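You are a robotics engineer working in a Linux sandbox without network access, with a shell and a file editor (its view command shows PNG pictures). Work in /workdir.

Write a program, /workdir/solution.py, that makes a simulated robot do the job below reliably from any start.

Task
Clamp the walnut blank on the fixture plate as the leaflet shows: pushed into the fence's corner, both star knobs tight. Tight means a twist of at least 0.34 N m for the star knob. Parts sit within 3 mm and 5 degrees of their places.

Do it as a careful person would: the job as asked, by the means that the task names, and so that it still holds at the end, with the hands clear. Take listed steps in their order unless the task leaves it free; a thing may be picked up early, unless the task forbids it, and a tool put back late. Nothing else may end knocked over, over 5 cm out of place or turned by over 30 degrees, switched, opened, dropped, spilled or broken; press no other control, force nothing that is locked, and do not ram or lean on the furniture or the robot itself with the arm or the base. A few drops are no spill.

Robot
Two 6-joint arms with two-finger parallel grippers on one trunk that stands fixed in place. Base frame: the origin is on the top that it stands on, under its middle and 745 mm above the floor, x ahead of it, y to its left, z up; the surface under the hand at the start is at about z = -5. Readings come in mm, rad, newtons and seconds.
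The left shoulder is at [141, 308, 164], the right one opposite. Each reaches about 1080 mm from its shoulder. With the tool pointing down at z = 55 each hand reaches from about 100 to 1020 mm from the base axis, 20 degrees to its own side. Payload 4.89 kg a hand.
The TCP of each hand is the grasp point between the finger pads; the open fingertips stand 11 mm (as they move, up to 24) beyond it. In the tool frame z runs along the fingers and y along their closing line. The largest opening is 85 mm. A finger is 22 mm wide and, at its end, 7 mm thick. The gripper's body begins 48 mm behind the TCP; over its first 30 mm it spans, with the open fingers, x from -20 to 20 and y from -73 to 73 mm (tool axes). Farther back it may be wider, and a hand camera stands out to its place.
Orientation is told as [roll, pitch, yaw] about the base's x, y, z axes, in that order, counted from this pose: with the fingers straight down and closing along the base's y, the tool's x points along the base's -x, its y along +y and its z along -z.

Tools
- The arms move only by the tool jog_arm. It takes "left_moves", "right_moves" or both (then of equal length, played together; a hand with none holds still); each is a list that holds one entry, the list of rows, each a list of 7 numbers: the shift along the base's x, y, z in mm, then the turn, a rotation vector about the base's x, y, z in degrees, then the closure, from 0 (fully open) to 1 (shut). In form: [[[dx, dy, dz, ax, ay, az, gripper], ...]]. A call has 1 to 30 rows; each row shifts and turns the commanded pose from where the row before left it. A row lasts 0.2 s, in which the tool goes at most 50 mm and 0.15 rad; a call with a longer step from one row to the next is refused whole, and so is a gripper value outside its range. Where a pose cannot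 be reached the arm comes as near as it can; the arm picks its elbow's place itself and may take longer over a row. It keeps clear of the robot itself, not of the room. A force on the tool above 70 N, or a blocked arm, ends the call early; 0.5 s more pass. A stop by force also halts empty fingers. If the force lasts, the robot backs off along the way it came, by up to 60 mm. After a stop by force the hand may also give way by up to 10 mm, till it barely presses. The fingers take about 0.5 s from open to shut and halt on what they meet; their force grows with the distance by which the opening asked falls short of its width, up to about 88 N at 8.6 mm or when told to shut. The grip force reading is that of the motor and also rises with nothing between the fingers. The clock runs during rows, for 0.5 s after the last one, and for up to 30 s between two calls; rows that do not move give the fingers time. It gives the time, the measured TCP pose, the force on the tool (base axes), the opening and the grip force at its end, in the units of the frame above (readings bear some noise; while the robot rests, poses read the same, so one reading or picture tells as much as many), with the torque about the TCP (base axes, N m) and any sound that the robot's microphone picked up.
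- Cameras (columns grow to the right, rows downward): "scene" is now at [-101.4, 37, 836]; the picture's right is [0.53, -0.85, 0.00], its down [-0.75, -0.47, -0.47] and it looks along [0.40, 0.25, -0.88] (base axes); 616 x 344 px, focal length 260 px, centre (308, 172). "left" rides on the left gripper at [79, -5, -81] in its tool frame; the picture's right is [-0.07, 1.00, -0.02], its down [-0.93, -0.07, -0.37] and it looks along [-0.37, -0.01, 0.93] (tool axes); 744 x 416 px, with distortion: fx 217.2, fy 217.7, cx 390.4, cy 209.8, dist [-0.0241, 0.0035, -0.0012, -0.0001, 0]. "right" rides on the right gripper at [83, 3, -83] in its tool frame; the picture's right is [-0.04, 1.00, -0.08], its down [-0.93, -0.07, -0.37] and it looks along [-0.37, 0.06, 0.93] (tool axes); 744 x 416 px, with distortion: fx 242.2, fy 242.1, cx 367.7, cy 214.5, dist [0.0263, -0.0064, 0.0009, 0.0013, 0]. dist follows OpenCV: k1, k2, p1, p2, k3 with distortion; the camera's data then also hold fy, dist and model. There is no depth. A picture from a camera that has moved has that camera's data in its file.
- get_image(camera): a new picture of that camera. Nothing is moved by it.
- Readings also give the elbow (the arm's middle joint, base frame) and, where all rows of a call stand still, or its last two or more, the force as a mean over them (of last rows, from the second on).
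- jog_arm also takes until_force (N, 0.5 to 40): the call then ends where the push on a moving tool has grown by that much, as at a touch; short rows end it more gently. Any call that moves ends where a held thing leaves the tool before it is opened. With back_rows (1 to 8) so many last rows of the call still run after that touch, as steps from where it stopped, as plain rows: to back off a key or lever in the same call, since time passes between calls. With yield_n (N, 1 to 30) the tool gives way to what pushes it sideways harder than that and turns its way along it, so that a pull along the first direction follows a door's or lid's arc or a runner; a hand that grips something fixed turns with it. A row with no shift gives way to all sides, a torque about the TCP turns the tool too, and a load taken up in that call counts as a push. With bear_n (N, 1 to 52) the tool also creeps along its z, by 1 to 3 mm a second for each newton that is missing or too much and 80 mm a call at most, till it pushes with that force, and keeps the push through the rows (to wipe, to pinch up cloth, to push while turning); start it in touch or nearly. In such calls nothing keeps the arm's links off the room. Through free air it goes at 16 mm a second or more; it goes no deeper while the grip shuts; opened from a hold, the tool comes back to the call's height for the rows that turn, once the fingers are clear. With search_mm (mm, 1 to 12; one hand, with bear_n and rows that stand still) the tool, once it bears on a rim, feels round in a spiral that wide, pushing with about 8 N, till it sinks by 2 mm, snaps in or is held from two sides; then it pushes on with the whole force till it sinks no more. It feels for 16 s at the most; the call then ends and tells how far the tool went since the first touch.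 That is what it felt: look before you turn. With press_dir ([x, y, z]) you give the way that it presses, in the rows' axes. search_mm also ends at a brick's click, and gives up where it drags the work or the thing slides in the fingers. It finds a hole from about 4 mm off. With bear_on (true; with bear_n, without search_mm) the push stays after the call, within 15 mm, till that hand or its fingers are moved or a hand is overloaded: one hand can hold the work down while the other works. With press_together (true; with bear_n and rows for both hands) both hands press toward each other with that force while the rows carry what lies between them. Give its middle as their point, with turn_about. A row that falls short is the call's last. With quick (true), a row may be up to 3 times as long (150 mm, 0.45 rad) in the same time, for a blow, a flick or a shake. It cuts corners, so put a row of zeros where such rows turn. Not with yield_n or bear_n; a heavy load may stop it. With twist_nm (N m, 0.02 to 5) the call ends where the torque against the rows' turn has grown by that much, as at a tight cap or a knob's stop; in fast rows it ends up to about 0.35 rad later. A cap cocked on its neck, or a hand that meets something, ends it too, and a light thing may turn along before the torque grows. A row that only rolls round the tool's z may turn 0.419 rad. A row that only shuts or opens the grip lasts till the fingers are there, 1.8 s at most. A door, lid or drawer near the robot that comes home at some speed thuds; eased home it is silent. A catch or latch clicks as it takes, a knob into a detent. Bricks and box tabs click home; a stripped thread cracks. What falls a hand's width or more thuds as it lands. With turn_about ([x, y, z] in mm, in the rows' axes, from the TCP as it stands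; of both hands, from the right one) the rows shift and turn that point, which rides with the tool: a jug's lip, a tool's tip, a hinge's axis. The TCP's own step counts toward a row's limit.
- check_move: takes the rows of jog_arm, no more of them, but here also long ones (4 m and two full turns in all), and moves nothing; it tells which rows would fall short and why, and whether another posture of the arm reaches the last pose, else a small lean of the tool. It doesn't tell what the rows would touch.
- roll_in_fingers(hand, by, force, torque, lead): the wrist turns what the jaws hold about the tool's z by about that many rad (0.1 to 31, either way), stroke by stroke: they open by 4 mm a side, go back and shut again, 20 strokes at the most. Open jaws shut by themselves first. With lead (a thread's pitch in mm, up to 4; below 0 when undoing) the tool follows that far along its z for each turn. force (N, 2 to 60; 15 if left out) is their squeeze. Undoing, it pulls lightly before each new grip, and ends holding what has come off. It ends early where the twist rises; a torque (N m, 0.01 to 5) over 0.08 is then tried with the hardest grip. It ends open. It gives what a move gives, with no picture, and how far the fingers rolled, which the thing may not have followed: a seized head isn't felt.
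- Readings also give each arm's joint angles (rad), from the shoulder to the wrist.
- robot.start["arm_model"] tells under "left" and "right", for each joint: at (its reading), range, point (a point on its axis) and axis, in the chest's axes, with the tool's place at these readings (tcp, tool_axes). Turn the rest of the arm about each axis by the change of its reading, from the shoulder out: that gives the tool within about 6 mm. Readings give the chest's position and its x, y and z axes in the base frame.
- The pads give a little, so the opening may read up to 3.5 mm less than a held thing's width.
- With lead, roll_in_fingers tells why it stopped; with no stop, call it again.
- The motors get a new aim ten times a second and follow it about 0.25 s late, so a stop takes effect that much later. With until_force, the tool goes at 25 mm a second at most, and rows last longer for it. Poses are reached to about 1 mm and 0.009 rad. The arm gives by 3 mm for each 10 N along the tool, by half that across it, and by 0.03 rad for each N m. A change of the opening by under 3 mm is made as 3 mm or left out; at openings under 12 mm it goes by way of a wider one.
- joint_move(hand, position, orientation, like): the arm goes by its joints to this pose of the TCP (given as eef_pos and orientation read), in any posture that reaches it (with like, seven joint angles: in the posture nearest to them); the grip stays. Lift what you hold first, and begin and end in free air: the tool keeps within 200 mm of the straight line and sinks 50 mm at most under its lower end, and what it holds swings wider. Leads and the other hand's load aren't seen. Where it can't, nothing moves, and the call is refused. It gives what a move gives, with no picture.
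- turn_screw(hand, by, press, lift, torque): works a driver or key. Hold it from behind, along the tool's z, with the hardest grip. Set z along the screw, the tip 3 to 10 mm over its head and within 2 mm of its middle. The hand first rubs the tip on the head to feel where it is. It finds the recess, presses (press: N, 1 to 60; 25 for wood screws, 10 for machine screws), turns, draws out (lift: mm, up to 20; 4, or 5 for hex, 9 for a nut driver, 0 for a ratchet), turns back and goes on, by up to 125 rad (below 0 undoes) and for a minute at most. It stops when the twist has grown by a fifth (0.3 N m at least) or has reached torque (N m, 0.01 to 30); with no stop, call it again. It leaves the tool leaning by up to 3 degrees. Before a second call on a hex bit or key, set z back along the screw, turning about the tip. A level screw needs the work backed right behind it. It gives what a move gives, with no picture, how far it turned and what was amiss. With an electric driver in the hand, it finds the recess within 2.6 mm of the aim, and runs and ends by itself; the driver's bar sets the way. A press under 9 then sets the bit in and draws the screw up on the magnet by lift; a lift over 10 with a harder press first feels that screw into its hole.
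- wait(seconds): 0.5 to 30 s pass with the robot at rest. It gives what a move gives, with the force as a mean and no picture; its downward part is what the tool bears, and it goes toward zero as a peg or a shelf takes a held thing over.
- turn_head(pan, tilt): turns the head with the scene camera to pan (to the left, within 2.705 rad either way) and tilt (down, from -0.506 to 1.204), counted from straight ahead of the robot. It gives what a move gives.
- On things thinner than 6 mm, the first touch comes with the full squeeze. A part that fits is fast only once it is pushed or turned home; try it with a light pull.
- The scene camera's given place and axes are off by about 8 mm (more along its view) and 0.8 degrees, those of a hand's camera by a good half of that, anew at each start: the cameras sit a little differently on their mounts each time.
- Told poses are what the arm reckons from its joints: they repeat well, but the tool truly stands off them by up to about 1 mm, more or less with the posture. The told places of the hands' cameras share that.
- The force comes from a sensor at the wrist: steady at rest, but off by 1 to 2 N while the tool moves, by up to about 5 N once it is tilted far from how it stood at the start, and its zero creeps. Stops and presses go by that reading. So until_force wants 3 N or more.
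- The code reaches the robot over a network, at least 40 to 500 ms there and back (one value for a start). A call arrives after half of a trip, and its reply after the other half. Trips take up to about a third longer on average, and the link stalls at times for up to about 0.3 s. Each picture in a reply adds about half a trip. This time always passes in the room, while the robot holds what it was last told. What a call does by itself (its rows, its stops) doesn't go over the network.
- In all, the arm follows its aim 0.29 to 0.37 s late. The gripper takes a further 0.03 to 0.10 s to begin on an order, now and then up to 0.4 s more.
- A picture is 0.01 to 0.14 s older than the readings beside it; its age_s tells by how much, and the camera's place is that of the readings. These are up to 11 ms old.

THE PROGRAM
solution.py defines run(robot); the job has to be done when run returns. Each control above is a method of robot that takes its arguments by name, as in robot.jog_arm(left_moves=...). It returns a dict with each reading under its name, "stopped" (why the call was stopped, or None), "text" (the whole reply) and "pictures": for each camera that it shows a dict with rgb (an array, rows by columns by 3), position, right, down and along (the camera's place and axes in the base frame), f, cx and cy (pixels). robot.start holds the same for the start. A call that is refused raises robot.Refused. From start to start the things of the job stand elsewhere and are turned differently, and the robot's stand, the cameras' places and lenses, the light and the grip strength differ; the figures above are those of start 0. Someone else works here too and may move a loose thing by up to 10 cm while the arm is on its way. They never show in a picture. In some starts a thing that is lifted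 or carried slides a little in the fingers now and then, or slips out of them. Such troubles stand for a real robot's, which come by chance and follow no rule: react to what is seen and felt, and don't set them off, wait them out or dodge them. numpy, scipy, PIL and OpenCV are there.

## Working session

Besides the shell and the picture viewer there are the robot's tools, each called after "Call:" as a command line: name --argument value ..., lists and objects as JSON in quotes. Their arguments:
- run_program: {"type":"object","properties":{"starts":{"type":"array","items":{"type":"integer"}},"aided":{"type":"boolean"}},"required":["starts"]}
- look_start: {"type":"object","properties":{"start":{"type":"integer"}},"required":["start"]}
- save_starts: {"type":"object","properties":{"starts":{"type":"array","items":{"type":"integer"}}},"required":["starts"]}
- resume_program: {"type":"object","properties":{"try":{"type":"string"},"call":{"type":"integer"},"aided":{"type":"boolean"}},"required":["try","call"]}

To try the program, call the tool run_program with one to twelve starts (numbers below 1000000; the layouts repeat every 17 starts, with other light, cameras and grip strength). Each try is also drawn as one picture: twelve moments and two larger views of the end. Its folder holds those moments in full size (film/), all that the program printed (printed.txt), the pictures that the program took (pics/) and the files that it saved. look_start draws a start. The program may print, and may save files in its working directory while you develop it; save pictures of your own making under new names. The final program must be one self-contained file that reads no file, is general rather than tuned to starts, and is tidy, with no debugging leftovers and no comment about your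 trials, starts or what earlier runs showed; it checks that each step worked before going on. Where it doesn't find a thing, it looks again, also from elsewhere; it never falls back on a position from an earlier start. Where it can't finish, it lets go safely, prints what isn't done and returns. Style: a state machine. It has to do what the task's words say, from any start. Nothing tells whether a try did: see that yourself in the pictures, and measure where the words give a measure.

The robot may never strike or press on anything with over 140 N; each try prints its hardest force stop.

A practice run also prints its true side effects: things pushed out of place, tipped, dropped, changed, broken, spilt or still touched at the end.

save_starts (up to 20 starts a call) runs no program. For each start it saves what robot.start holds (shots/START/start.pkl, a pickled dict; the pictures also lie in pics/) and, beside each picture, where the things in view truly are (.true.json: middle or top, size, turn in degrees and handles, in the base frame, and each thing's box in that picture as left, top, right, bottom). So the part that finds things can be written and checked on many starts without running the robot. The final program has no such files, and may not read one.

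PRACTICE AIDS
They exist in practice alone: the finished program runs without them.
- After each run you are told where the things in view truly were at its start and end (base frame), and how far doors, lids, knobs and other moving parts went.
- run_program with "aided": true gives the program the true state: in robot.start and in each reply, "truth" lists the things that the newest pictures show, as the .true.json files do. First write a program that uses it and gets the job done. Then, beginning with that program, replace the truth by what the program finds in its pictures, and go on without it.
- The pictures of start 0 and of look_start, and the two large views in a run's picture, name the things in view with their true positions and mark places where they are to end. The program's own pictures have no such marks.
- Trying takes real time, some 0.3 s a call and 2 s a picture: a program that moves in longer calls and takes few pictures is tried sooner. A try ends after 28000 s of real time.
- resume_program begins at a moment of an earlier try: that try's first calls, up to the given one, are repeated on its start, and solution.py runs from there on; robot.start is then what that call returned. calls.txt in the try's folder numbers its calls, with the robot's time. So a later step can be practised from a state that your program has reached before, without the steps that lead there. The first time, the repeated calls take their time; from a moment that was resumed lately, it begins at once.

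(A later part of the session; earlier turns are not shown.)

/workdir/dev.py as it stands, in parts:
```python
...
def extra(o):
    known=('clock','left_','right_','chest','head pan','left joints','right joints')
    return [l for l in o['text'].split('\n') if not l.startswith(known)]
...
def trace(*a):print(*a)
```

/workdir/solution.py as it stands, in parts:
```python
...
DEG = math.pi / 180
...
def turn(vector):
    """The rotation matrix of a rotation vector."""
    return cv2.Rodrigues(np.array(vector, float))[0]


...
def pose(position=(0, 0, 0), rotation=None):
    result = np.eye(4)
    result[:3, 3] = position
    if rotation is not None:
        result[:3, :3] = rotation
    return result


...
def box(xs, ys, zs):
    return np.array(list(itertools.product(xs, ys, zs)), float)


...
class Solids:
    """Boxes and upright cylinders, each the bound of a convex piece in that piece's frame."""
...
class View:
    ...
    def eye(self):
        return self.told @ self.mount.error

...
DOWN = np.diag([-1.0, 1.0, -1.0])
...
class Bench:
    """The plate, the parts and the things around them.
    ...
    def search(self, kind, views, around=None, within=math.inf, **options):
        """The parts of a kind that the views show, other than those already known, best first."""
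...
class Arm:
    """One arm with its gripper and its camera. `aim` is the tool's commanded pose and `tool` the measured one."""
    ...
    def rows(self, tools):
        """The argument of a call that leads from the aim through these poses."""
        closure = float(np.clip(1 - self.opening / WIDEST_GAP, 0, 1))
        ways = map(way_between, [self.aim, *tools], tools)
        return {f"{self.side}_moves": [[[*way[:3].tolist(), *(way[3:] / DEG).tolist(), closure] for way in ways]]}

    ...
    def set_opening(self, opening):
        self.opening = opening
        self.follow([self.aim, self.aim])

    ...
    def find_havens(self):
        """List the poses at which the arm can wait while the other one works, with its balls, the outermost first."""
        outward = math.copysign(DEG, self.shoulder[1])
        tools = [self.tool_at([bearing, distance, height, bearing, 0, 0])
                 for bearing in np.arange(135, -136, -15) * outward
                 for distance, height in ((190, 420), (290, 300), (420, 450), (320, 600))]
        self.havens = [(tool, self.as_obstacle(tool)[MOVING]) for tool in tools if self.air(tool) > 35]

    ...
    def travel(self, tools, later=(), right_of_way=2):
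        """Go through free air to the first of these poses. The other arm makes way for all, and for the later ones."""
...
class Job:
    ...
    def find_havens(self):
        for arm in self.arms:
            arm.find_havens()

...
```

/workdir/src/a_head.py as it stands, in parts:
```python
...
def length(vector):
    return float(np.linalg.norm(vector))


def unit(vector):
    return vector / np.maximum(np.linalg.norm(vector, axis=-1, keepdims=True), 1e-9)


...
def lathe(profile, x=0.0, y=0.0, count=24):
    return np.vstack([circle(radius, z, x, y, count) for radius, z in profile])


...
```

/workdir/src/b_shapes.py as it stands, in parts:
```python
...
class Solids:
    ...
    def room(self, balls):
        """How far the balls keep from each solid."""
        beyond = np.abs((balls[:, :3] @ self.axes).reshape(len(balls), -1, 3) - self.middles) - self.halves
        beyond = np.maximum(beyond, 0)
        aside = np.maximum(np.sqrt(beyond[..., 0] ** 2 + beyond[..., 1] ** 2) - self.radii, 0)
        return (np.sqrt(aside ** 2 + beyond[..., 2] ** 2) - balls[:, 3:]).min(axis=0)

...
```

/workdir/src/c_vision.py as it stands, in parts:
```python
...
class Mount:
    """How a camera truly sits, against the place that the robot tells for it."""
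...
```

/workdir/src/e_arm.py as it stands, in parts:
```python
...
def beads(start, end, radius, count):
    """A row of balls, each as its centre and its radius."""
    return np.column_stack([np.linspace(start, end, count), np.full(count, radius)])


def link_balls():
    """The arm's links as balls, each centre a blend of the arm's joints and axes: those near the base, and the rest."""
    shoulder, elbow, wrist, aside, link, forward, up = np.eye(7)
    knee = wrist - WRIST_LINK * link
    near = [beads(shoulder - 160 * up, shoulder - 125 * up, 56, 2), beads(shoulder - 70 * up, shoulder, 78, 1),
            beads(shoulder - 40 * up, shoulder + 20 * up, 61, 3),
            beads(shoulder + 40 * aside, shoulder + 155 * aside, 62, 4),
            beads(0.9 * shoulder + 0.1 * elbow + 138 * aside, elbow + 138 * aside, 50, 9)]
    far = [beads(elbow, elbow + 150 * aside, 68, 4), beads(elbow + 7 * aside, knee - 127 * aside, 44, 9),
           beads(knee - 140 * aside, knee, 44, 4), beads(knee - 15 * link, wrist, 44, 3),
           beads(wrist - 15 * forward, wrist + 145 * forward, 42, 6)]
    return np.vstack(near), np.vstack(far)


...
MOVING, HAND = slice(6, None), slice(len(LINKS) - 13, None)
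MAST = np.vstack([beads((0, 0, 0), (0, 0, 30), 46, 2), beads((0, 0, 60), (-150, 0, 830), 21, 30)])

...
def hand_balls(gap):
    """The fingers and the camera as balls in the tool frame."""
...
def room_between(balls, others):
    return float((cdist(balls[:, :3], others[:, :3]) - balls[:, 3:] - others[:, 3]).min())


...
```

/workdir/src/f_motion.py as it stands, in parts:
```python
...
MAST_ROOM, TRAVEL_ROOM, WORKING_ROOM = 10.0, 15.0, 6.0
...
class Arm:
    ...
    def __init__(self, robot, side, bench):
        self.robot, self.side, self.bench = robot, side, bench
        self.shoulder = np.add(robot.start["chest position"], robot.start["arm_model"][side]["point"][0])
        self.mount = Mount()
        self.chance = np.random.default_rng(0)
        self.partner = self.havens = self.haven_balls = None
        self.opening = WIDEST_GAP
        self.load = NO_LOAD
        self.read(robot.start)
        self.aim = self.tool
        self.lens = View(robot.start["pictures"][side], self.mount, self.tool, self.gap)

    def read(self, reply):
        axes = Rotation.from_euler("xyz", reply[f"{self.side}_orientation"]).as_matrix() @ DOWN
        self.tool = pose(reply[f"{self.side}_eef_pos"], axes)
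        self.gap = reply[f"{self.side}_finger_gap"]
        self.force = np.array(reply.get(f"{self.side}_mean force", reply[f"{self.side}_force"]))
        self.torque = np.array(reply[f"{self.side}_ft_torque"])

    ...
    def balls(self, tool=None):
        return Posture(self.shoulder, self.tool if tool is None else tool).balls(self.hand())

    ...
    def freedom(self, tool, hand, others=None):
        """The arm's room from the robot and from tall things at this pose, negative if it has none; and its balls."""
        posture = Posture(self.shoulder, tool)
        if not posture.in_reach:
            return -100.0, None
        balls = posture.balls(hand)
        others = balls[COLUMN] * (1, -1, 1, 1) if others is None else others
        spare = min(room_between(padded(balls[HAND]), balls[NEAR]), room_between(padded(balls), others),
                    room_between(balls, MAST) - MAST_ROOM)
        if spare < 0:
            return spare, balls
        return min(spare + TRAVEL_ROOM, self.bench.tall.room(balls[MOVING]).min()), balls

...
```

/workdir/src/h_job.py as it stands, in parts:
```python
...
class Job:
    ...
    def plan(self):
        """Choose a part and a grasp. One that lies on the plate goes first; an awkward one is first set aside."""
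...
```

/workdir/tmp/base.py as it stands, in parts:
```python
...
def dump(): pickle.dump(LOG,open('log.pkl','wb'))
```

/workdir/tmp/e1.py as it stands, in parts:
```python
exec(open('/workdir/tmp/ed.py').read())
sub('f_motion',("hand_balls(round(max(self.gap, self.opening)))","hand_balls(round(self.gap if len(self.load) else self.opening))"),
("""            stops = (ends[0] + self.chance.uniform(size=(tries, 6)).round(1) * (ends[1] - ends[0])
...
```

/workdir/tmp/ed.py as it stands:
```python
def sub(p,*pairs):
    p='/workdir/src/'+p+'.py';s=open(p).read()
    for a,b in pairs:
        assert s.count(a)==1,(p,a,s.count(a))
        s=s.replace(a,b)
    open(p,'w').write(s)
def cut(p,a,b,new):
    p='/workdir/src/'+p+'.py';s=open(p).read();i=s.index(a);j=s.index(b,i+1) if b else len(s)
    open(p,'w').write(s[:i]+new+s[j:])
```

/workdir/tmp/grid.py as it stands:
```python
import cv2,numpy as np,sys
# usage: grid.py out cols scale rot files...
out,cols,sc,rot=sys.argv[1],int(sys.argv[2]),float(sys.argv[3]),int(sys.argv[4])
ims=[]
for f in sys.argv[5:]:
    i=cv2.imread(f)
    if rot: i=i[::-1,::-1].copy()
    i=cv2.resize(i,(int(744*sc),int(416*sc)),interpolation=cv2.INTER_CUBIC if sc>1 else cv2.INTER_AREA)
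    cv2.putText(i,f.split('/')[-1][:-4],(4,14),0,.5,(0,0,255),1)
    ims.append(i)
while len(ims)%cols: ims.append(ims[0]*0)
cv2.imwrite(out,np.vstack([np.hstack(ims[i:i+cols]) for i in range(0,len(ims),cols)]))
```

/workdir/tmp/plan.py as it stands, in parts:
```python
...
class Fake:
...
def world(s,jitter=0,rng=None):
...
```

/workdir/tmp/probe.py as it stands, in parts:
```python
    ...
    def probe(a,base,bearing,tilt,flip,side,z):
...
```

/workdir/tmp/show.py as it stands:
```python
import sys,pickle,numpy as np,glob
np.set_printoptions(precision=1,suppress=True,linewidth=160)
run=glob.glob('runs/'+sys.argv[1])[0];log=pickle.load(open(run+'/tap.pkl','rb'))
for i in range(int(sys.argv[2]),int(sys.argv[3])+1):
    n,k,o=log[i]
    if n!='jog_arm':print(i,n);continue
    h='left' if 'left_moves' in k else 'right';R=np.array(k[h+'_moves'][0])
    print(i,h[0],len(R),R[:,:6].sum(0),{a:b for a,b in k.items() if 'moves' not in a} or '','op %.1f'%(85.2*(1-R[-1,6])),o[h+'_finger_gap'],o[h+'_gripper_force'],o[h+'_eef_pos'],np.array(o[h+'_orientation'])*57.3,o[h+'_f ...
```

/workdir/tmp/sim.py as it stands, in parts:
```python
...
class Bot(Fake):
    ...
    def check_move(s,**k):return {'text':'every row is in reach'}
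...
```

```bash
cd /workdir && cat build && cat > tmp/probe3.py <<'EOF'
import re,pickle
def run(robot):
    b=Bench();L,R=Arm(robot,'left',b),Arm(robot,'right',b);L.partner=R;R.partner=L
    b.deck=100;b.tall=Solids([(np.eye(4),box((620,1000),(-2000,2000),(0,2000))),(np.eye(4),box((-2000,2000),(850,2000),(0,2000)))]);out=[]
    L.find_havens();R.find_havens()
    def tool(be,r,z,lean,spin_):
        sw=turn(Z*be*DEG)
        return pose(np.array([60,420,0])+sw@(r,0,z),sw@turn(Y*lean*DEG)@turn(Z*spin_*DEG)@DOWN)
    for a,be,spins in((L,-35,(0,90)),(R,-35,(180,90))):
        for sp in spins:
            for gap in (30,62):
                a.opening=gap
                try:a.travel([tool(be,230,190,25,sp)])
                except Setback as e:trace(e,a.side,sp);continue
                a.set_opening(gap)
                for lean in (0,15,25,35,45,55) if gap==30 else (25,45):
                    line=[]
                    for z in (0,12,25,40,55,70,85,100,130,160):
                        P=[tool(be,230,z,lean,sp)]+[tool(be,r,z,lean,sp) for r in np.arange(156,70,-3)]
                        t=robot.check_move(**a.rows(P))['text']
                        m=re.search(r'\(row (\d+): (.*?); short by ([\d.]+)',t)
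                        line.append('%d%s'%(156-3*(int(m[1])-2)+float(m[3]),'' if 'body' in m[2] else '*') if m else 'ok')
                        out.append((a.side,sp,gap,lean,z,t))
                    trace(a.side,sp,gap,lean,*line)
    pickle.dump(out,open('probe.pkl','wb'))
EOF
./build tmp/probe3.py; tail -5 solution.py
```

```text
#!/bin/bash
# ./build [extra]: development build with the trace hook
cd /workdir; cat src/*.py "$@" tmp/hook.py > solution.py; python3 -m py_compile solution.py
    out=open('trace.txt','w')
    globals()['trace']=lambda *a:builtins.print('[%d]'%(len(tap.log)-1),*a,file=out,flush=True)
    try:_run(tap)
    finally:
        trace('cpu',round(_tm.process_time()-t0));_pk.dump(tap.log,open('tap.pkl','wb'))
```

Call:
run_program --starts '[0]'

```text
start 0: the program ran to its end; ended at 87 s after 346 calls; force stops 0; side effects: none; picture: runs/022_start0/film.png
truly, at the start (base frame, mm): corner fence middle [498.0, 606.0, 0.0], turned -106.0 degrees; walnut blank middle [401.0, 698.0, 3.0], turned 83.0 degrees; locating pin middle [484.0, 181.0, 14.0], turned 125.0 degrees; heel post middle [46.0, 91.0, 15.0], turned 105.0 degrees; clamp arm middle [431.0, 203.0, -1.0], turned -38.0 degrees; thick washer middle [526.0, 414.0, 5.0], turned 168.0 degrees; locating pin middle [499.0, 64.0, 14.0], turned 31.0 degrees; heel post middle [489.0, 253.0, 15.0], turned -160.0 degrees; clamp arm middle [431.0, 112.0, -1.0], turned 66.0 degrees; thick washer middle [509.0, 336.0, 5.0], turned 168.0 degrees; star knob middle [328.0, 50.0, 6.0], turned 145.0 degrees; fixture leaflet middle [673.0, 341.0, 121.0], turned -102.0 degrees; red gear middle [310.0, -41.0, 12.0], turned 148.0 degrees; short spacer middle [371.0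, -121.0, -2.0], turned 153.0 degrees; short spacer middle [404.0, -155.0, -2.0], turned -149.0 degrees; tall spacer middle [289.0, -121.0, 5.0], turned -164.0 degrees
truly, at the end (base frame, mm): corner fence middle [498.0, 606.0, 0.0], turned -106.0 degrees; walnut blank middle [401.0, 698.0, 3.0], turned 83.0 degrees; locating pin middle [484.0, 181.0, 14.0], turned 125.0 degrees; heel post middle [46.0, 91.0, 15.0], turned 105.0 degrees; clamp arm middle [431.0, 203.0, -1.0], turned -38.0 degrees; thick washer middle [526.0, 414.0, 5.0], turned 168.0 degrees; locating pin middle [499.0, 64.0, 14.0], turned 31.0 degrees; heel post middle [489.0, 253.0, 15.0], turned -160.0 degrees; clamp arm middle [431.0, 112.0, -1.0], turned 66.0 degrees; thick washer middle [509.0, 336.0, 5.0], turned 168.0 degrees; star knob middle [328.0, 50.0, 6.0], turned 145.0 degrees; star knob middle [193.0, 361.0, 6.0], turned -165.0 degrees; red gear middle [310.0, -41.0, 12.0], turned 148.0 degrees; yellow gear middle [205.0, -63.0, 12.0], turned -143.0 degrees; fixture leaflet middle [673.0, 341.0, 121.0], turned -102.0 degrees
```

```bash
cd /workdir && cat runs/022_start0/trace.txt
```

```text
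[13] left 0 30 0 187 180 172 164 224 201 196 191 188 185
[23] left 0 30 15 195 185 176 162 161 159 156 156 156 152
[33] left 0 30 25 149 141 134 136 136 136 135 136 137 132
[43] left 0 30 35 109 108 110 119 124 124 124 118 120 115
[53] left 0 30 45 88 98 109 124 126 126 125 110 106 112
[63] left 0 30 55 79 94 109 127 127 127 123 90 163* 166*
[76] left 0 62 25 149 141 134 136 136 136 137 141 144 141
[86] left 0 62 45 86 93 107 120 120 120 114 111 116 117
[99] left 90 30 0 187 180 172 164 224 202 195 193 187 182
[109] left 90 30 15 196 187 176 162 158 159 159 156 146 133
[119] left 90 30 25 149 141 133 132 135 137 137 135 125 123
[129] left 90 30 35 125 125 129 132 132 132 128 116 117 122
[139] left 90 30 45 117 120 131 132 132 132 107 107 117 121
[149] left 90 30 55 109 120 130 132 132 132 111 111 116 165*
[162] left 90 62 25 149 145 144 144 144 143 137 135 137 136
[172] left 90 62 45 131 139 140 140 140 108 114 121 127 129
[187] right 180 30 0 141* 138* 140* 143* 144* 147* 149* 147* 138* 119*
[197] right 180 30 15 108 110* 111* 115* 123* 129* 131* 129* 124* 110*
[207] right 180 30 25 103 106 110 117 122 122 122 120* 118* 106*
[217] right 180 30 35 97 102 109 119 124 124 124 111 113* 110*
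[227] right 180 30 45 90 98 109 124 126 126 125 110 108* 112*
[237] right 180 30 55 82 94 110 127 127 127 123 94* 107* 114*
[250] right 180 62 25 99 101 107 114 117 117 122* 128* 132* 123*
[260] right 180 62 45 87 93 107 120 120 120 114 116* 122* 123*
[273] right 90 30 0 167 164 159* 164* 164* 162* 159* 156* 155* 143*
[283] right 90 30 15 145 143 141 139 137* 138* 137* 137* 133* 129*
[293] right 90 30 25 133 133 133 132 132 132 130 122* 123* 120*
[303] right 90 30 35 125 125 129 132 132 132 128 111* 116* 121*
[313] right 90 30 45 117 120 131 132 132 132 106 106* 117* 121*
[323] right 90 30 55 109 120 130 132 132 132 111 111 116* 121*
[336] right 90 62 25 145 145 144 144 144 143 129* 132* 135* 134*
[346] right 90 62 45 130 139 140 140 140 108* 114* 120* 127* 130*
[346] cpu 1
```

```bash
cd /workdir && ls runs/021_start10/film runs/021_start10/pics | tail -22; cat runs/021_start10/trace.txt | sed -n '/^\[46[0-9]\]/,/^\[503\]/p' | cut -c1-200 | head -40
```

```text
444_right.json
444_right.png
452_right.json
452_right.png
455_right.json
455_right.png
465_right.json
465_right.png
470_right.json
470_right.png
522_left.json
522_left.png
529_left.json
529_left.png
541_left.json
541_left.png
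545_left.json
545_left.png
549_left.json
549_left.png
557_right.json
557_right.png
[461] -- CHOOSE right star knob
[461] -- PLAN right star knob
[461] grasp left 9.2 25 [  78.03 -304.54    8.96] False 5.0
[461] -- APPROACH right star knob
[468] sight knob 0.57 [-0.44 -0.04  0.    0.    0.   -0.44]
[468] -- PICK right star knob
[469] SETBACK the fingers met something on their way down
[469] -- RECOVER right star knob
[471] -- CHOOSE right star knob
[471] -- LOOK_FOR right star knob
[475] look_for knob 1 [  78. -305.    9.] 0.69 [  47. -341.    9.] 0.39 [ 137. -333.    9.] 0.33
[494] examine knob [  77.73 -305.08    8.96] 3 [  77.49 -306.11    9.29] 0.84 1
[494] -- CHOOSE right star knob
[494] -- PLAN right star knob
[494] grasp right 9.7 35 [  77.49 -306.11    9.29] False 5.0
[494] -- APPROACH right star knob
[501] sight knob 0.76 [ 0.66  0.94  0.   -0.   -0.   -0.28]
[501] -- PICK right star knob
[502] SETBACK the fingers met something on their way down
[502] -- RECOVER right star knob
[504] SETBACK the right arm was held up: it fell short of its aim
[504] -- RECOVER right star knob
[506] SETBACK the right arm was held up: it fell short of its aim
[506] -- RECOVER right star knob
[508] SETBACK the right arm was held up: it fell short of its aim
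[508] -- RECOVER right star knob
[510] SETBACK the right arm was held up: it fell short of its aim
[510] -- RECOVER right star knob
[512] SETBACK the right arm was held up: it fell short of its aim
[512] -- RECOVER right star knob
[514] SETBACK the right arm was held up: it fell short of its aim
[514] -- RECOVER right star knob
[516] SETBACK the right arm was held up: it fell short of its aim
[516] -- RECOVER right star knob
[518] SETBACK the right arm was held up: it fell short of its aim
[518] -- RECOVER right star knob
[520] SETBACK the right arm was held up: it fell short of its aim
[520] -- RECOVER right star knob
[522] SETBACK the right arm was held up: it fell short of its aim
[522] -- RECOVER right star knob
```

```bash
cd /workdir && ./py tmp/grid.py tmp/a.png 2 1 0 runs/021_start10/pics/{529_left,541_left,549_left}.png runs/021_start10/film/11_*.png 2>&1 | tail -3
```

```text
(no output)
```

View /workdir/tmp/a.png

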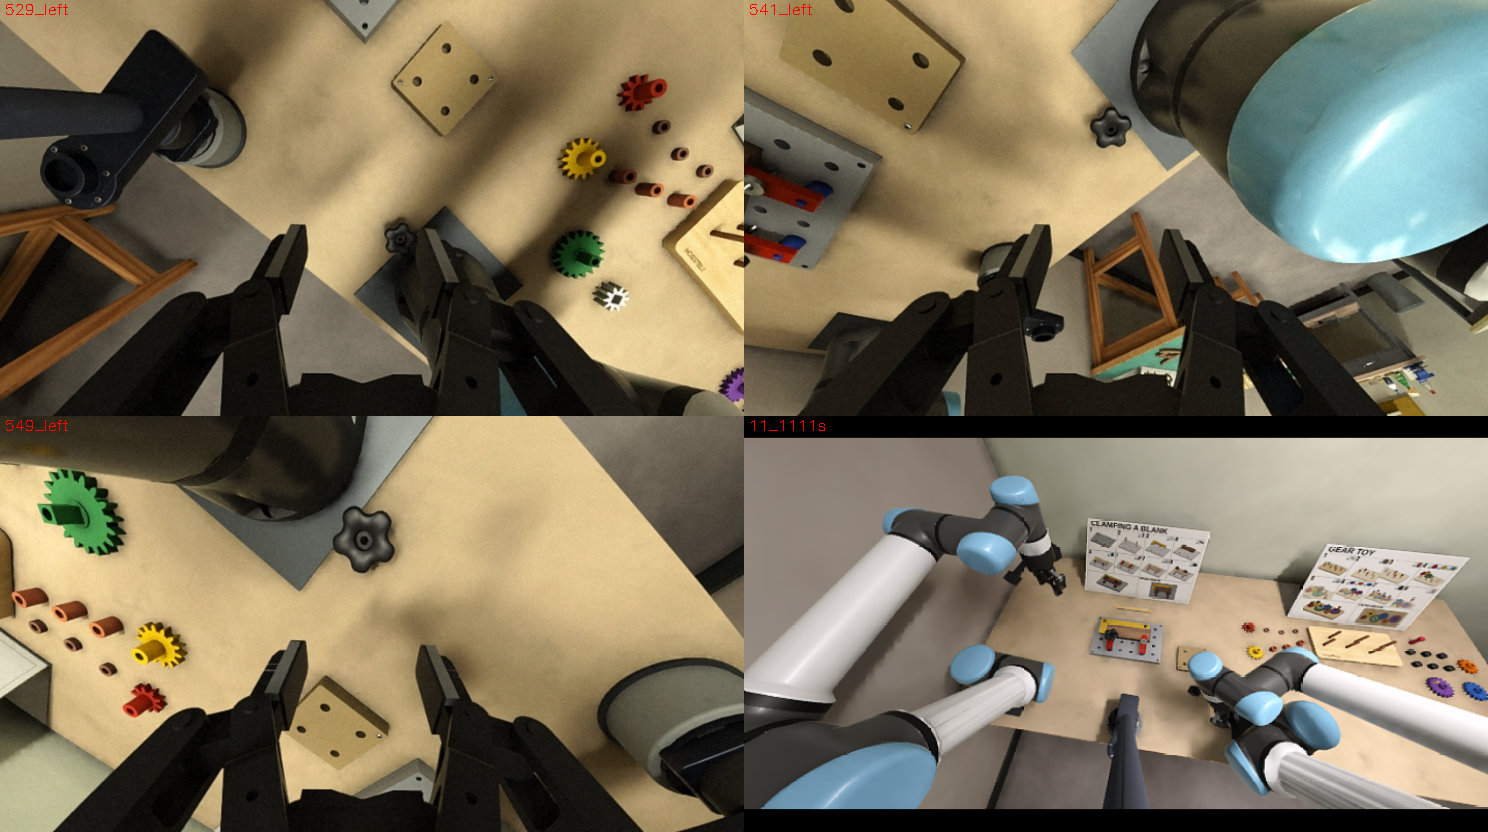

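```bash
cd /workdir
for s in 10 15; do echo == $s; grep -n "washer" runs/021_start$s/trace.txt | grep -v "\-\- " | cut -c1-150 | head -12; grep -A3 "PICK .* washer" runs/021_start$s/trace.txt | grep closed | cut -c1-150; done; for s in 1 2 3 9 13; do grep -A3 "PICK .* washer" runs/021_start$s/trace.txt | grep closed | cut -c1-150; done;  for s in 1 2 3 9 13 10 15; do grep -A3 "PICK .* washer" runs/019_start$s/trace.txt | grep closed | cut -c1-150; done; python3 tmp/show.py 021_start10 336 343
```

```text
== 10
10:[86] survey 19 0.9 rack 0.64 block 0.86 blank 0.76 fence 0.69 knob 0.89 knob 0.68 arm 0.94 arm 0.93 post 0.92 post 0.87 pin 0.91 pin 0.82 washer 0.
207:[314] sight washer 0.75 [-0.23 -0.04  0.    0.    0.    0.  ]
209:[317] sight washer 0.8 [0.13 0.47 0.   0.   0.   0.  ]
223:[332] check 0.67 [0.28 0.2 ] left washer
230:[336] sight washer 0.78 [-0.23 -0.08  0.    0.    0.    0.  ]
232:[339] sight washer 0.8 [-0.04  0.49  0.    0.    0.    0.  ]
234:[341] SETBACK the fingers don't hold the right washer
238:[347] look_for washer 1 [467.   9.   8.] 0.74 [473. -14.   8.] 0.41 [472.  33.   8.] 0.37
239:[361] examine washer [466.91   9.22   7.5 ] 3 [467.26   9.22   7.28] 0.81 5
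244:[368] sight washer 0.69 [-0.41 -0.08  0.    0.    0.    0.  ]
246:[371] sight washer 0.83 [ 0.07 -0.04  0.    0.    0.    0.  ]
260:[386] check 0.72 [-0.6  -0.15] right washer
[318] closed -0.14 [-0.59 -0.39  1.49 -0.11 -0.17 -0.22] [ 0.46 -0.13  0.28]
[341] closed -7.34 [ 0.61 -0.01  3.39  0.17  0.4   0.13] [-1.1  -0.53  4.77]
[372] closed 0.16 [ 0.51 -0.03  0.02 -0.11  0.05  0.04] [-0.6   1.05 -0.72]
== 15
10:[102] survey 19 0.89 rack 0.72 block 0.85 blank 0.67 fence 0.85 knob 0.79 knob 0.77 arm 0.91 arm 0.83 post 0.92 post 0.73 pin 0.78 pin 0.71 washer 
197:[296] sight washer 0.72 [0.94 0.29 0.   0.   0.   0.  ]
199:[299] sight washer 0.89 [-0.37 -0.42  0.    0.    0.    0.  ]
213:[314] check 0.74 [0.15 0.02] left washer
220:[323] sight washer 0.73 [0.79 0.29 0.   0.   0.   0.  ]
222:[326] sight washer 0.87 [-0.08 -0.34  0.    0.    0.    0.  ]
224:[327] SETBACK the fingers don't hold the right washer
228:[333] look_for washer 1 [358. 253.  -7.] 0.72 [333. 275.   1.] 0.41 [336. 193.   1.] 0.31
229:[346] examine washer [357.51 253.36  -6.91] 3 [357.23 253.53  -6.91] 0.80 0
234:[352] sight washer 0.52 [-0.43 -0.22  0.    0.    0.    0.  ]
236:[355] sight washer 0.76 [-0.08 -0.25  0.    0.    0.    0.  ]
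250:[370] check 0.78 [ 0.93 -0.25] right washer
[300] closed -0.02 [ 0.58  0.36  0.56 -0.23  0.04 -0.2 ] [-0.04 -0.37  0.12]
[327] closed -6.72 [ 0.99  0.43  2.66  0.01 -0.17 -0.31] [ 0.8  -0.23  3.29]
[356] closed -0.02 [ 0.28 -0.16  1.06 -0.1  -0.29 -0.04] [ 0.02 -0.51  1.51]
[362] closed -0.29 [-0.41  0.02  1.29 -0.11  0.11  0.29] [-0.21 -0.68  0.18]
[385] closed -0.29 [-0.06  0.29  1.69  0.17 -0.02 -0.02] [ 0.26 -0.13  0.7 ]
[325] closed -0.49 [ 0.04  0.11  0.14  0.23 -0.03 -0.22] [ 0.76 -0.82  0.96]
[347] closed -0.49 [ 0.13  0.4   0.64 -0.07  0.12  0.02] [ 0.75 -0.99  1.04]
[322] closed -0.1 [ 0.62  0.42 -0.98  0.12  0.11  0.16] [ 0.42 -0.21  1.04]
[344] closed -1.7 [ 0.01 -0.14  1.82  0.09 -0.03 -0.12] [-0.3   0.19  3.28]
[310] closed -0.1 [ 0.28 -0.03 -0.72  0.03 -0.11  0.24] [ 0.28 -1.55  1.31]
[332] closed -0.1 [-0.44  0.81 -0.62  0.26 -0.14  0.08] [ 0.43 -1.57  1.06]
[343] closed 0.08 [ 0.1  -0.39  0.17  0.08 -0.3   0.09] [ 0.01 -0.36 -0.12]
[365] closed 0.08 [-0.34  0.43 -0.63  0.08 -0.3  -0.07] [-0.53 -0.3  -0.31]
[258] closed -0.07 [ 0.6  -0.23  0.61  0.13  0.1   0.12] [ 0.45 -0.25  0.77]
[277] closed -0.07 [ 0.14  0.19  0.91  0.21 -0.19  0.01] [ 0.66 -0.53  1.52]
[245] closed 0.09 [ 0.18 -0.15  0.11 -0.11  0.01  0.06] [-0.04 -0.86  0.29]
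[264] closed -0.31 [ 0.27  0.17  0.21  0.23 -0.    0.05] [ 0.18 -0.21 -0.12]
336 get_image
337 r 23 [ -0.2  -0.2 -87.2  -0.1  -0.1  -0. ] {'until_force': 6} op 32.9 32.6 0.2 [470.3, 9.3, 31.8] [ 0.3 -0.2 90.1] [0.3, 0.3, -0.1] 0.02 
338 wait
339 get_image
340 r 1 [-0.   0.5  0.   0.   0.   0. ] {'until_force': 6} op 32.9 32.6 0.1 [470.3, 9.3, 31.9] [ 0.3 -0.2 90.1] [0.5, 0.3, 0.0] 0.03 
341 r 2 [0. 0. 0. 0. 0. 0.]  op 15.9 15.6 0.7 [470.3, 9.2, 33.7] [ 0.4 -0.2 90.1] [-1.6, -0.8, 5.7] 0.03 
342 r 2 [0. 0. 0. 0. 0. 0.]  op 32.9 32.6 0.1 [470.2, 9.2, 33.8] [ 0.4 -0.2 90.1] [0.2, 0.3, -0.1] 0.02 
343 r 8 [ 0.   0.  87.1  0.   0.   0. ]  op 32.9 32.6 0.1 [470.1, 9.2, 118.2] [ 0.4 -0.2 90.1] [0.5, 0.4, -0.4] 0.01 grep: warning: stray \ before -
grep: warning: stray \ before -
```

```bash
cd /workdir && cat > tmp/err.py <<'EOF'
from dev import *
rows=[]
for run in sorted(glob.glob('runs/021*')):
    log=pickle.load(open(run+'/tap.pkl','rb'));last=log[0][2];prev={'left':None,'right':None}
    for i,(n,k,o) in enumerate(log):
        if n=='jog_arm':
            h='left' if 'left_moves' in k else 'right';R=np.array(k[h+'_moves'][0]);d=R[:,:3].sum(0)
            ok=not o['stopped'] and 'reach' not in o['text'] and 'bear_n' not in k and length(o[h+'_force'])<3.5
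            e=np.array(o[h+'_eef_pos'])-last[h+'_eef_pos']-d
            if ok and prev[h]:rows.append((length(d),np.abs(R[:,3:6]).sum(),*e,'until_force' in k,*d))
            prev[h]=ok
        if 'left_eef_pos' in o:last=o
A=np.array(rows)
for lo,hi in((0,.01),(.01,.7),(.7,1.5),(1.5,4),(4,12),(12,50),(50,120),(120,2000)):
  for uf in(0,1):
    m=(A[:,0]>=lo)&(A[:,0]<hi)&(A[:,5]==uf)&((A[:,1]<5)|(lo>100))
    if m.sum()>3:print(lo,hi,uf,m.sum(),'mean',A[m,2:5].mean(0),'sd',A[m,2:5].std(0),'along',np.mean((A[m,2:5]*unit(A[m,6:9])).sum(1)).round(2))
log=pickle.load(open('runs/021_start10/tap.pkl','rb'))
for i in(337,340,341):print(extra(log[i][2]))
EOF
./py tmp/err.py
```

```text
0 0.01 0 349 mean [-0.01  0.02  0.19] sd [0.22 0.32 0.4 ] along 0.0
0.01 0.7 0 95 mean [-0.02  0.05 -0.02] sd [0.13 0.15 0.09] along 0.03
0.01 0.7 1 12 mean [-0.01  0.07 -0.07] sd [0.54 0.23 0.1 ] along -0.07
1.5 4 0 87 mean [-0.08  0.03 -0.  ] sd [0.4  0.36 0.42] along 0.01
4 12 0 7 mean [-0.02  0.08 -0.1 ] sd [0.16 0.19 0.36] along 0.06
12 50 0 55 mean [-0.16 -0.1   0.14] sd [0.51 0.54 0.42] along 0.15
12 50 1 84 mean [0.06 0.04 0.24] sd [0.38 0.35 0.6 ] along -0.24
50 120 0 159 mean [-0.26 -0.16 -0.15] sd [0.33 0.34 0.65] along -0.15
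50 120 1 129 mean [0.13 0.05 0.07] sd [0.39 0.37 0.68] along -0.07
120 2000 0 466 mean [-0.03  0.02 -0.08] sd [0.43 0.41 0.65] along -0.03
[]
[]
[]
```

```bash
cd /workdir && cp -r src tmp/src_ctx4 && python3 - <<'EOF'
exec(open('/workdir/tmp/ed.py').read())
sub('e_arm',("""    near = [beads(shoulder - 160 * up, shoulder - 125 * up, 56, 2), beads(shoulder - 70 * up, shoulder, 78, 1),
            beads(shoulder - 40 * up, shoulder + 20 * up, 61, 3),
""","""    near = [beads(shoulder - 160 * up, shoulder - 125 * up, 50, 2), beads(shoulder - 60 * up, shoulder + 20 * up, 61, 4),
"""),
("""MAST = np.vstack(""","""COLLAR = lathe([(103, 33), (103, 75)])  # Around each arm's foot; the robot lets no hand into it.
MAST = np.vstack("""))
sub('f_motion',("""        self.mount = Mount()
        self.chance""","""        self.collars = Solids([(pose(self.shoulder * (1, sign, 0)), COLLAR) for sign in (1, -1)])
        self.mount = Mount()
        self.chance"""),
("""                    room_between(balls, MAST) - MAST_ROOM)""","""                    room_between(balls, MAST) - MAST_ROOM, self.collars.room(balls[HAND]).min())"""))
EOF
cat > tmp/cmp3.py <<'EOF'
import sys;from dev import *
exec(open('/workdir/tmp/plan.py').read().split("if __name__")[0])
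b,_=world(0);r=Fake(0);L,R=Arm(r,'left',b),Arm(r,'right',b);L.partner=R;R.partner=L
b.tall=Solids([(np.eye(4),box((1620,2000),(-2000,2000),(0,2000)))])
def tool(be,r,z,lean,spin_):
    sw=turn(Z*be*DEG)
    return pose(np.array([60,420,0])+sw@(r,0,z),sw@turn(Y*lean*DEG)@turn(Z*spin_*DEG)@DOWN)
for l in open('runs/022_start0/trace.txt'):
    w=l.split()
    if len(w)<8:continue
    a=L if w[1]=='left' else R;sp,gap,lean=map(int,w[2:5]);out=[]
    for z,t in zip((0,12,25,40,55,70,85,100,130,160),w[5:]):
        m=next((r for r in range(260,60,-1) if a.freedom(tool(-35,r,z,lean,sp),hand_balls(gap))[0]<0),60)
        out.append('%+4d%s'%(m-int(t.strip('*')),'*' if '*' in t else ' '))
    print('%5s %3d %d %2d'%(w[1],sp,gap,lean),*out)
EOF
./py tmp/cmp3.py
```

```text
 left   0 30  0  +73   +79   +77   +74    -1   +21   +26   +29   +22    +5 
 left   0 30 15   -4    -1    +8   +25   +28   +29   +30   +25    +8    +2 
 left   0 30 25   +5   +18   +29   +29   +30   +29   +26   +19    +4    +7 
 left   0 30 35  +24   +29   +31   +24   +19   +17   +13   +12    +8   +16 
 left   0 30 45  +23   +18   +10    -1    -2    -2    -1    +1   +13   +16 
 left   0 30 55  +18    +4    -2    -2    -2    -2    -2   +18   -45*  -39*
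 left   0 62 25   +5   +18   +29   +29   +30   +29   +24   +14    +3    +3 
 left   0 62 45  +25   +23   +12    +1    +1    -1    +1    +6    +9   +16 
 left  90 30  0  +73   +79   +77   +74    -1    +6   +13   +13   +12    +5 
 left  90 30 15   -5    -3    -1    +4   +11   +11   +12   +13   +16   +24 
 left  90 30 25   -2    -1    +3    +9   +10   +10   +11   +12   +22   +19 
 left  90 30 35   +3    +3    +1    +1    +1    +1    +1   +17   +18   +11 
 left  90 30 45   +4    +1    +1    +1    +1    +1   +12   +16    +8   +10 
 left  90 30 55   +5    +1    +0    +1    +1    +1    +5    +6    +8   -35*
 left  90 62 25   -1    +3    +4    +2    +2    +6   +17   +22   +19   +13 
 left  90 62 45   +1    +1    +1    +1    +1   +18   +16   +11    +9    +9 
right 180 30  0   -3*   -3*   -4*   -8*   -8*  -12*  -13*  -12*   -9*   -5*
right 180 30 15   +7    +0*   -1*   -2*   -6*  -12*  -14*  -19*  -19*  -10*
right 180 30 25   -1    -4    -1    -1    -2    -2    -2   -17*  -15*   -3*
right 180 30 35   -3    -4    +0    -1    -2    -2    -2    -7    -8*   -5*
right 180 30 45   +5    -2    -1    -1    -2    -2    -1    -3    -1*   -4*
right 180 30 55  +15    +4    -3    -2    -2    -2    -2   +15*   +2*   -5*
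right 180 62 25   +3    -5    -3    -4    -3    -3    -8*  -33*  -36*  -27*
right 180 62 45   +0    -6    -3    -4    -4    -4    -3   -17*  -23*  -24*
right  90 30  0   +0    -5    +0*   -6*   -5*   -4*   -1*   +2*   +1*   +3*
right  90 30 15   -1    +1    +1    +3    -1*   -1*   -1*   +0*   +2*   +4*
right  90 30 25   +3    +3    +3    +3    +1    +1    +1    +4*   +3*   +6*
right  90 30 35   +4    +4    +1    +1    +1    +1    -9    +8*   +3*   -3*
right  90 30 45   +4    +1    +1    +1    +1    +1    +9   +11*   +0*   -4*
right  90 30 55   +5    +2    +0    +1    +1    +1    +5    +6    +1*   -4*
right  90 62 25   +3    +3    +4    +2    +2    +1   +10*   +7*   +4*   +2*
right  90 62 45   +2    +1    +1    +1    +1   +15*  +11*   +5*   -3*   -5*
```

```bash
cd /workdir && python3 - <<'EOF'
import pickle,re
P=pickle.load(open('runs/022_start0/probe.pkl','rb'))
for side,sp,gap,lean,z,t in P:
    if (side,sp,gap,lean,z) in (('right',180,62,25,100),('right',180,30,15,70),('right',180,30,0,25),('left',0,30,55,130),('right',180,30,15,12)):print(side,sp,gap,lean,z,t[:420],'\n')
EOF
```

```text
left 0 30 55 130 left hand would fall short: row 1, 20, 21, 22, 23, 24, 25, 26, 27, 28, 29, 30 (row 1: the arm would meet the other arm; short by 4.0 mm and 0.035 rad; no clear posture reaches the last pose from here) 

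right 180 30 0 25 right hand would fall short: row 9, 10, 11, 12, 13, 14, 15, 16, 17, 18, 19, 20, 21, 22, 23, 24, 25, 26, 27, 28, 29, 30 (row 9: the arm would meet the other arm; short by 5.0 mm and 0.0 rad; no clear posture reaches the last pose from here) 

right 180 30 15 12 right hand would fall short: row 19, 20, 21, 22, 23, 24, 25, 26, 27, 28, 29, 30 (row 19: the arm would meet the other arm; short by 5.0 mm and 0.0 rad; no clear posture reaches the last pose from here) 

right 180 30 15 70 right hand would fall short: row 13, 14, 15, 16, 17, 18, 19, 20, 21, 22, 23, 24, 25, 26, 27, 28, 29, 30 (row 13: the arm would meet the other arm; short by 6.0 mm and 0.0 rad; no clear posture reaches the last pose from here) 

right 180 62 25 100 right hand would fall short: row 13, 14, 15, 16, 17, 18, 19, 20, 21, 22, 23, 24, 25, 26, 27, 28, 29, 30 (row 13: the arm would meet the other arm; short by 5.0 mm and 0.0 rad; no clear posture reaches the last pose from here) 
```

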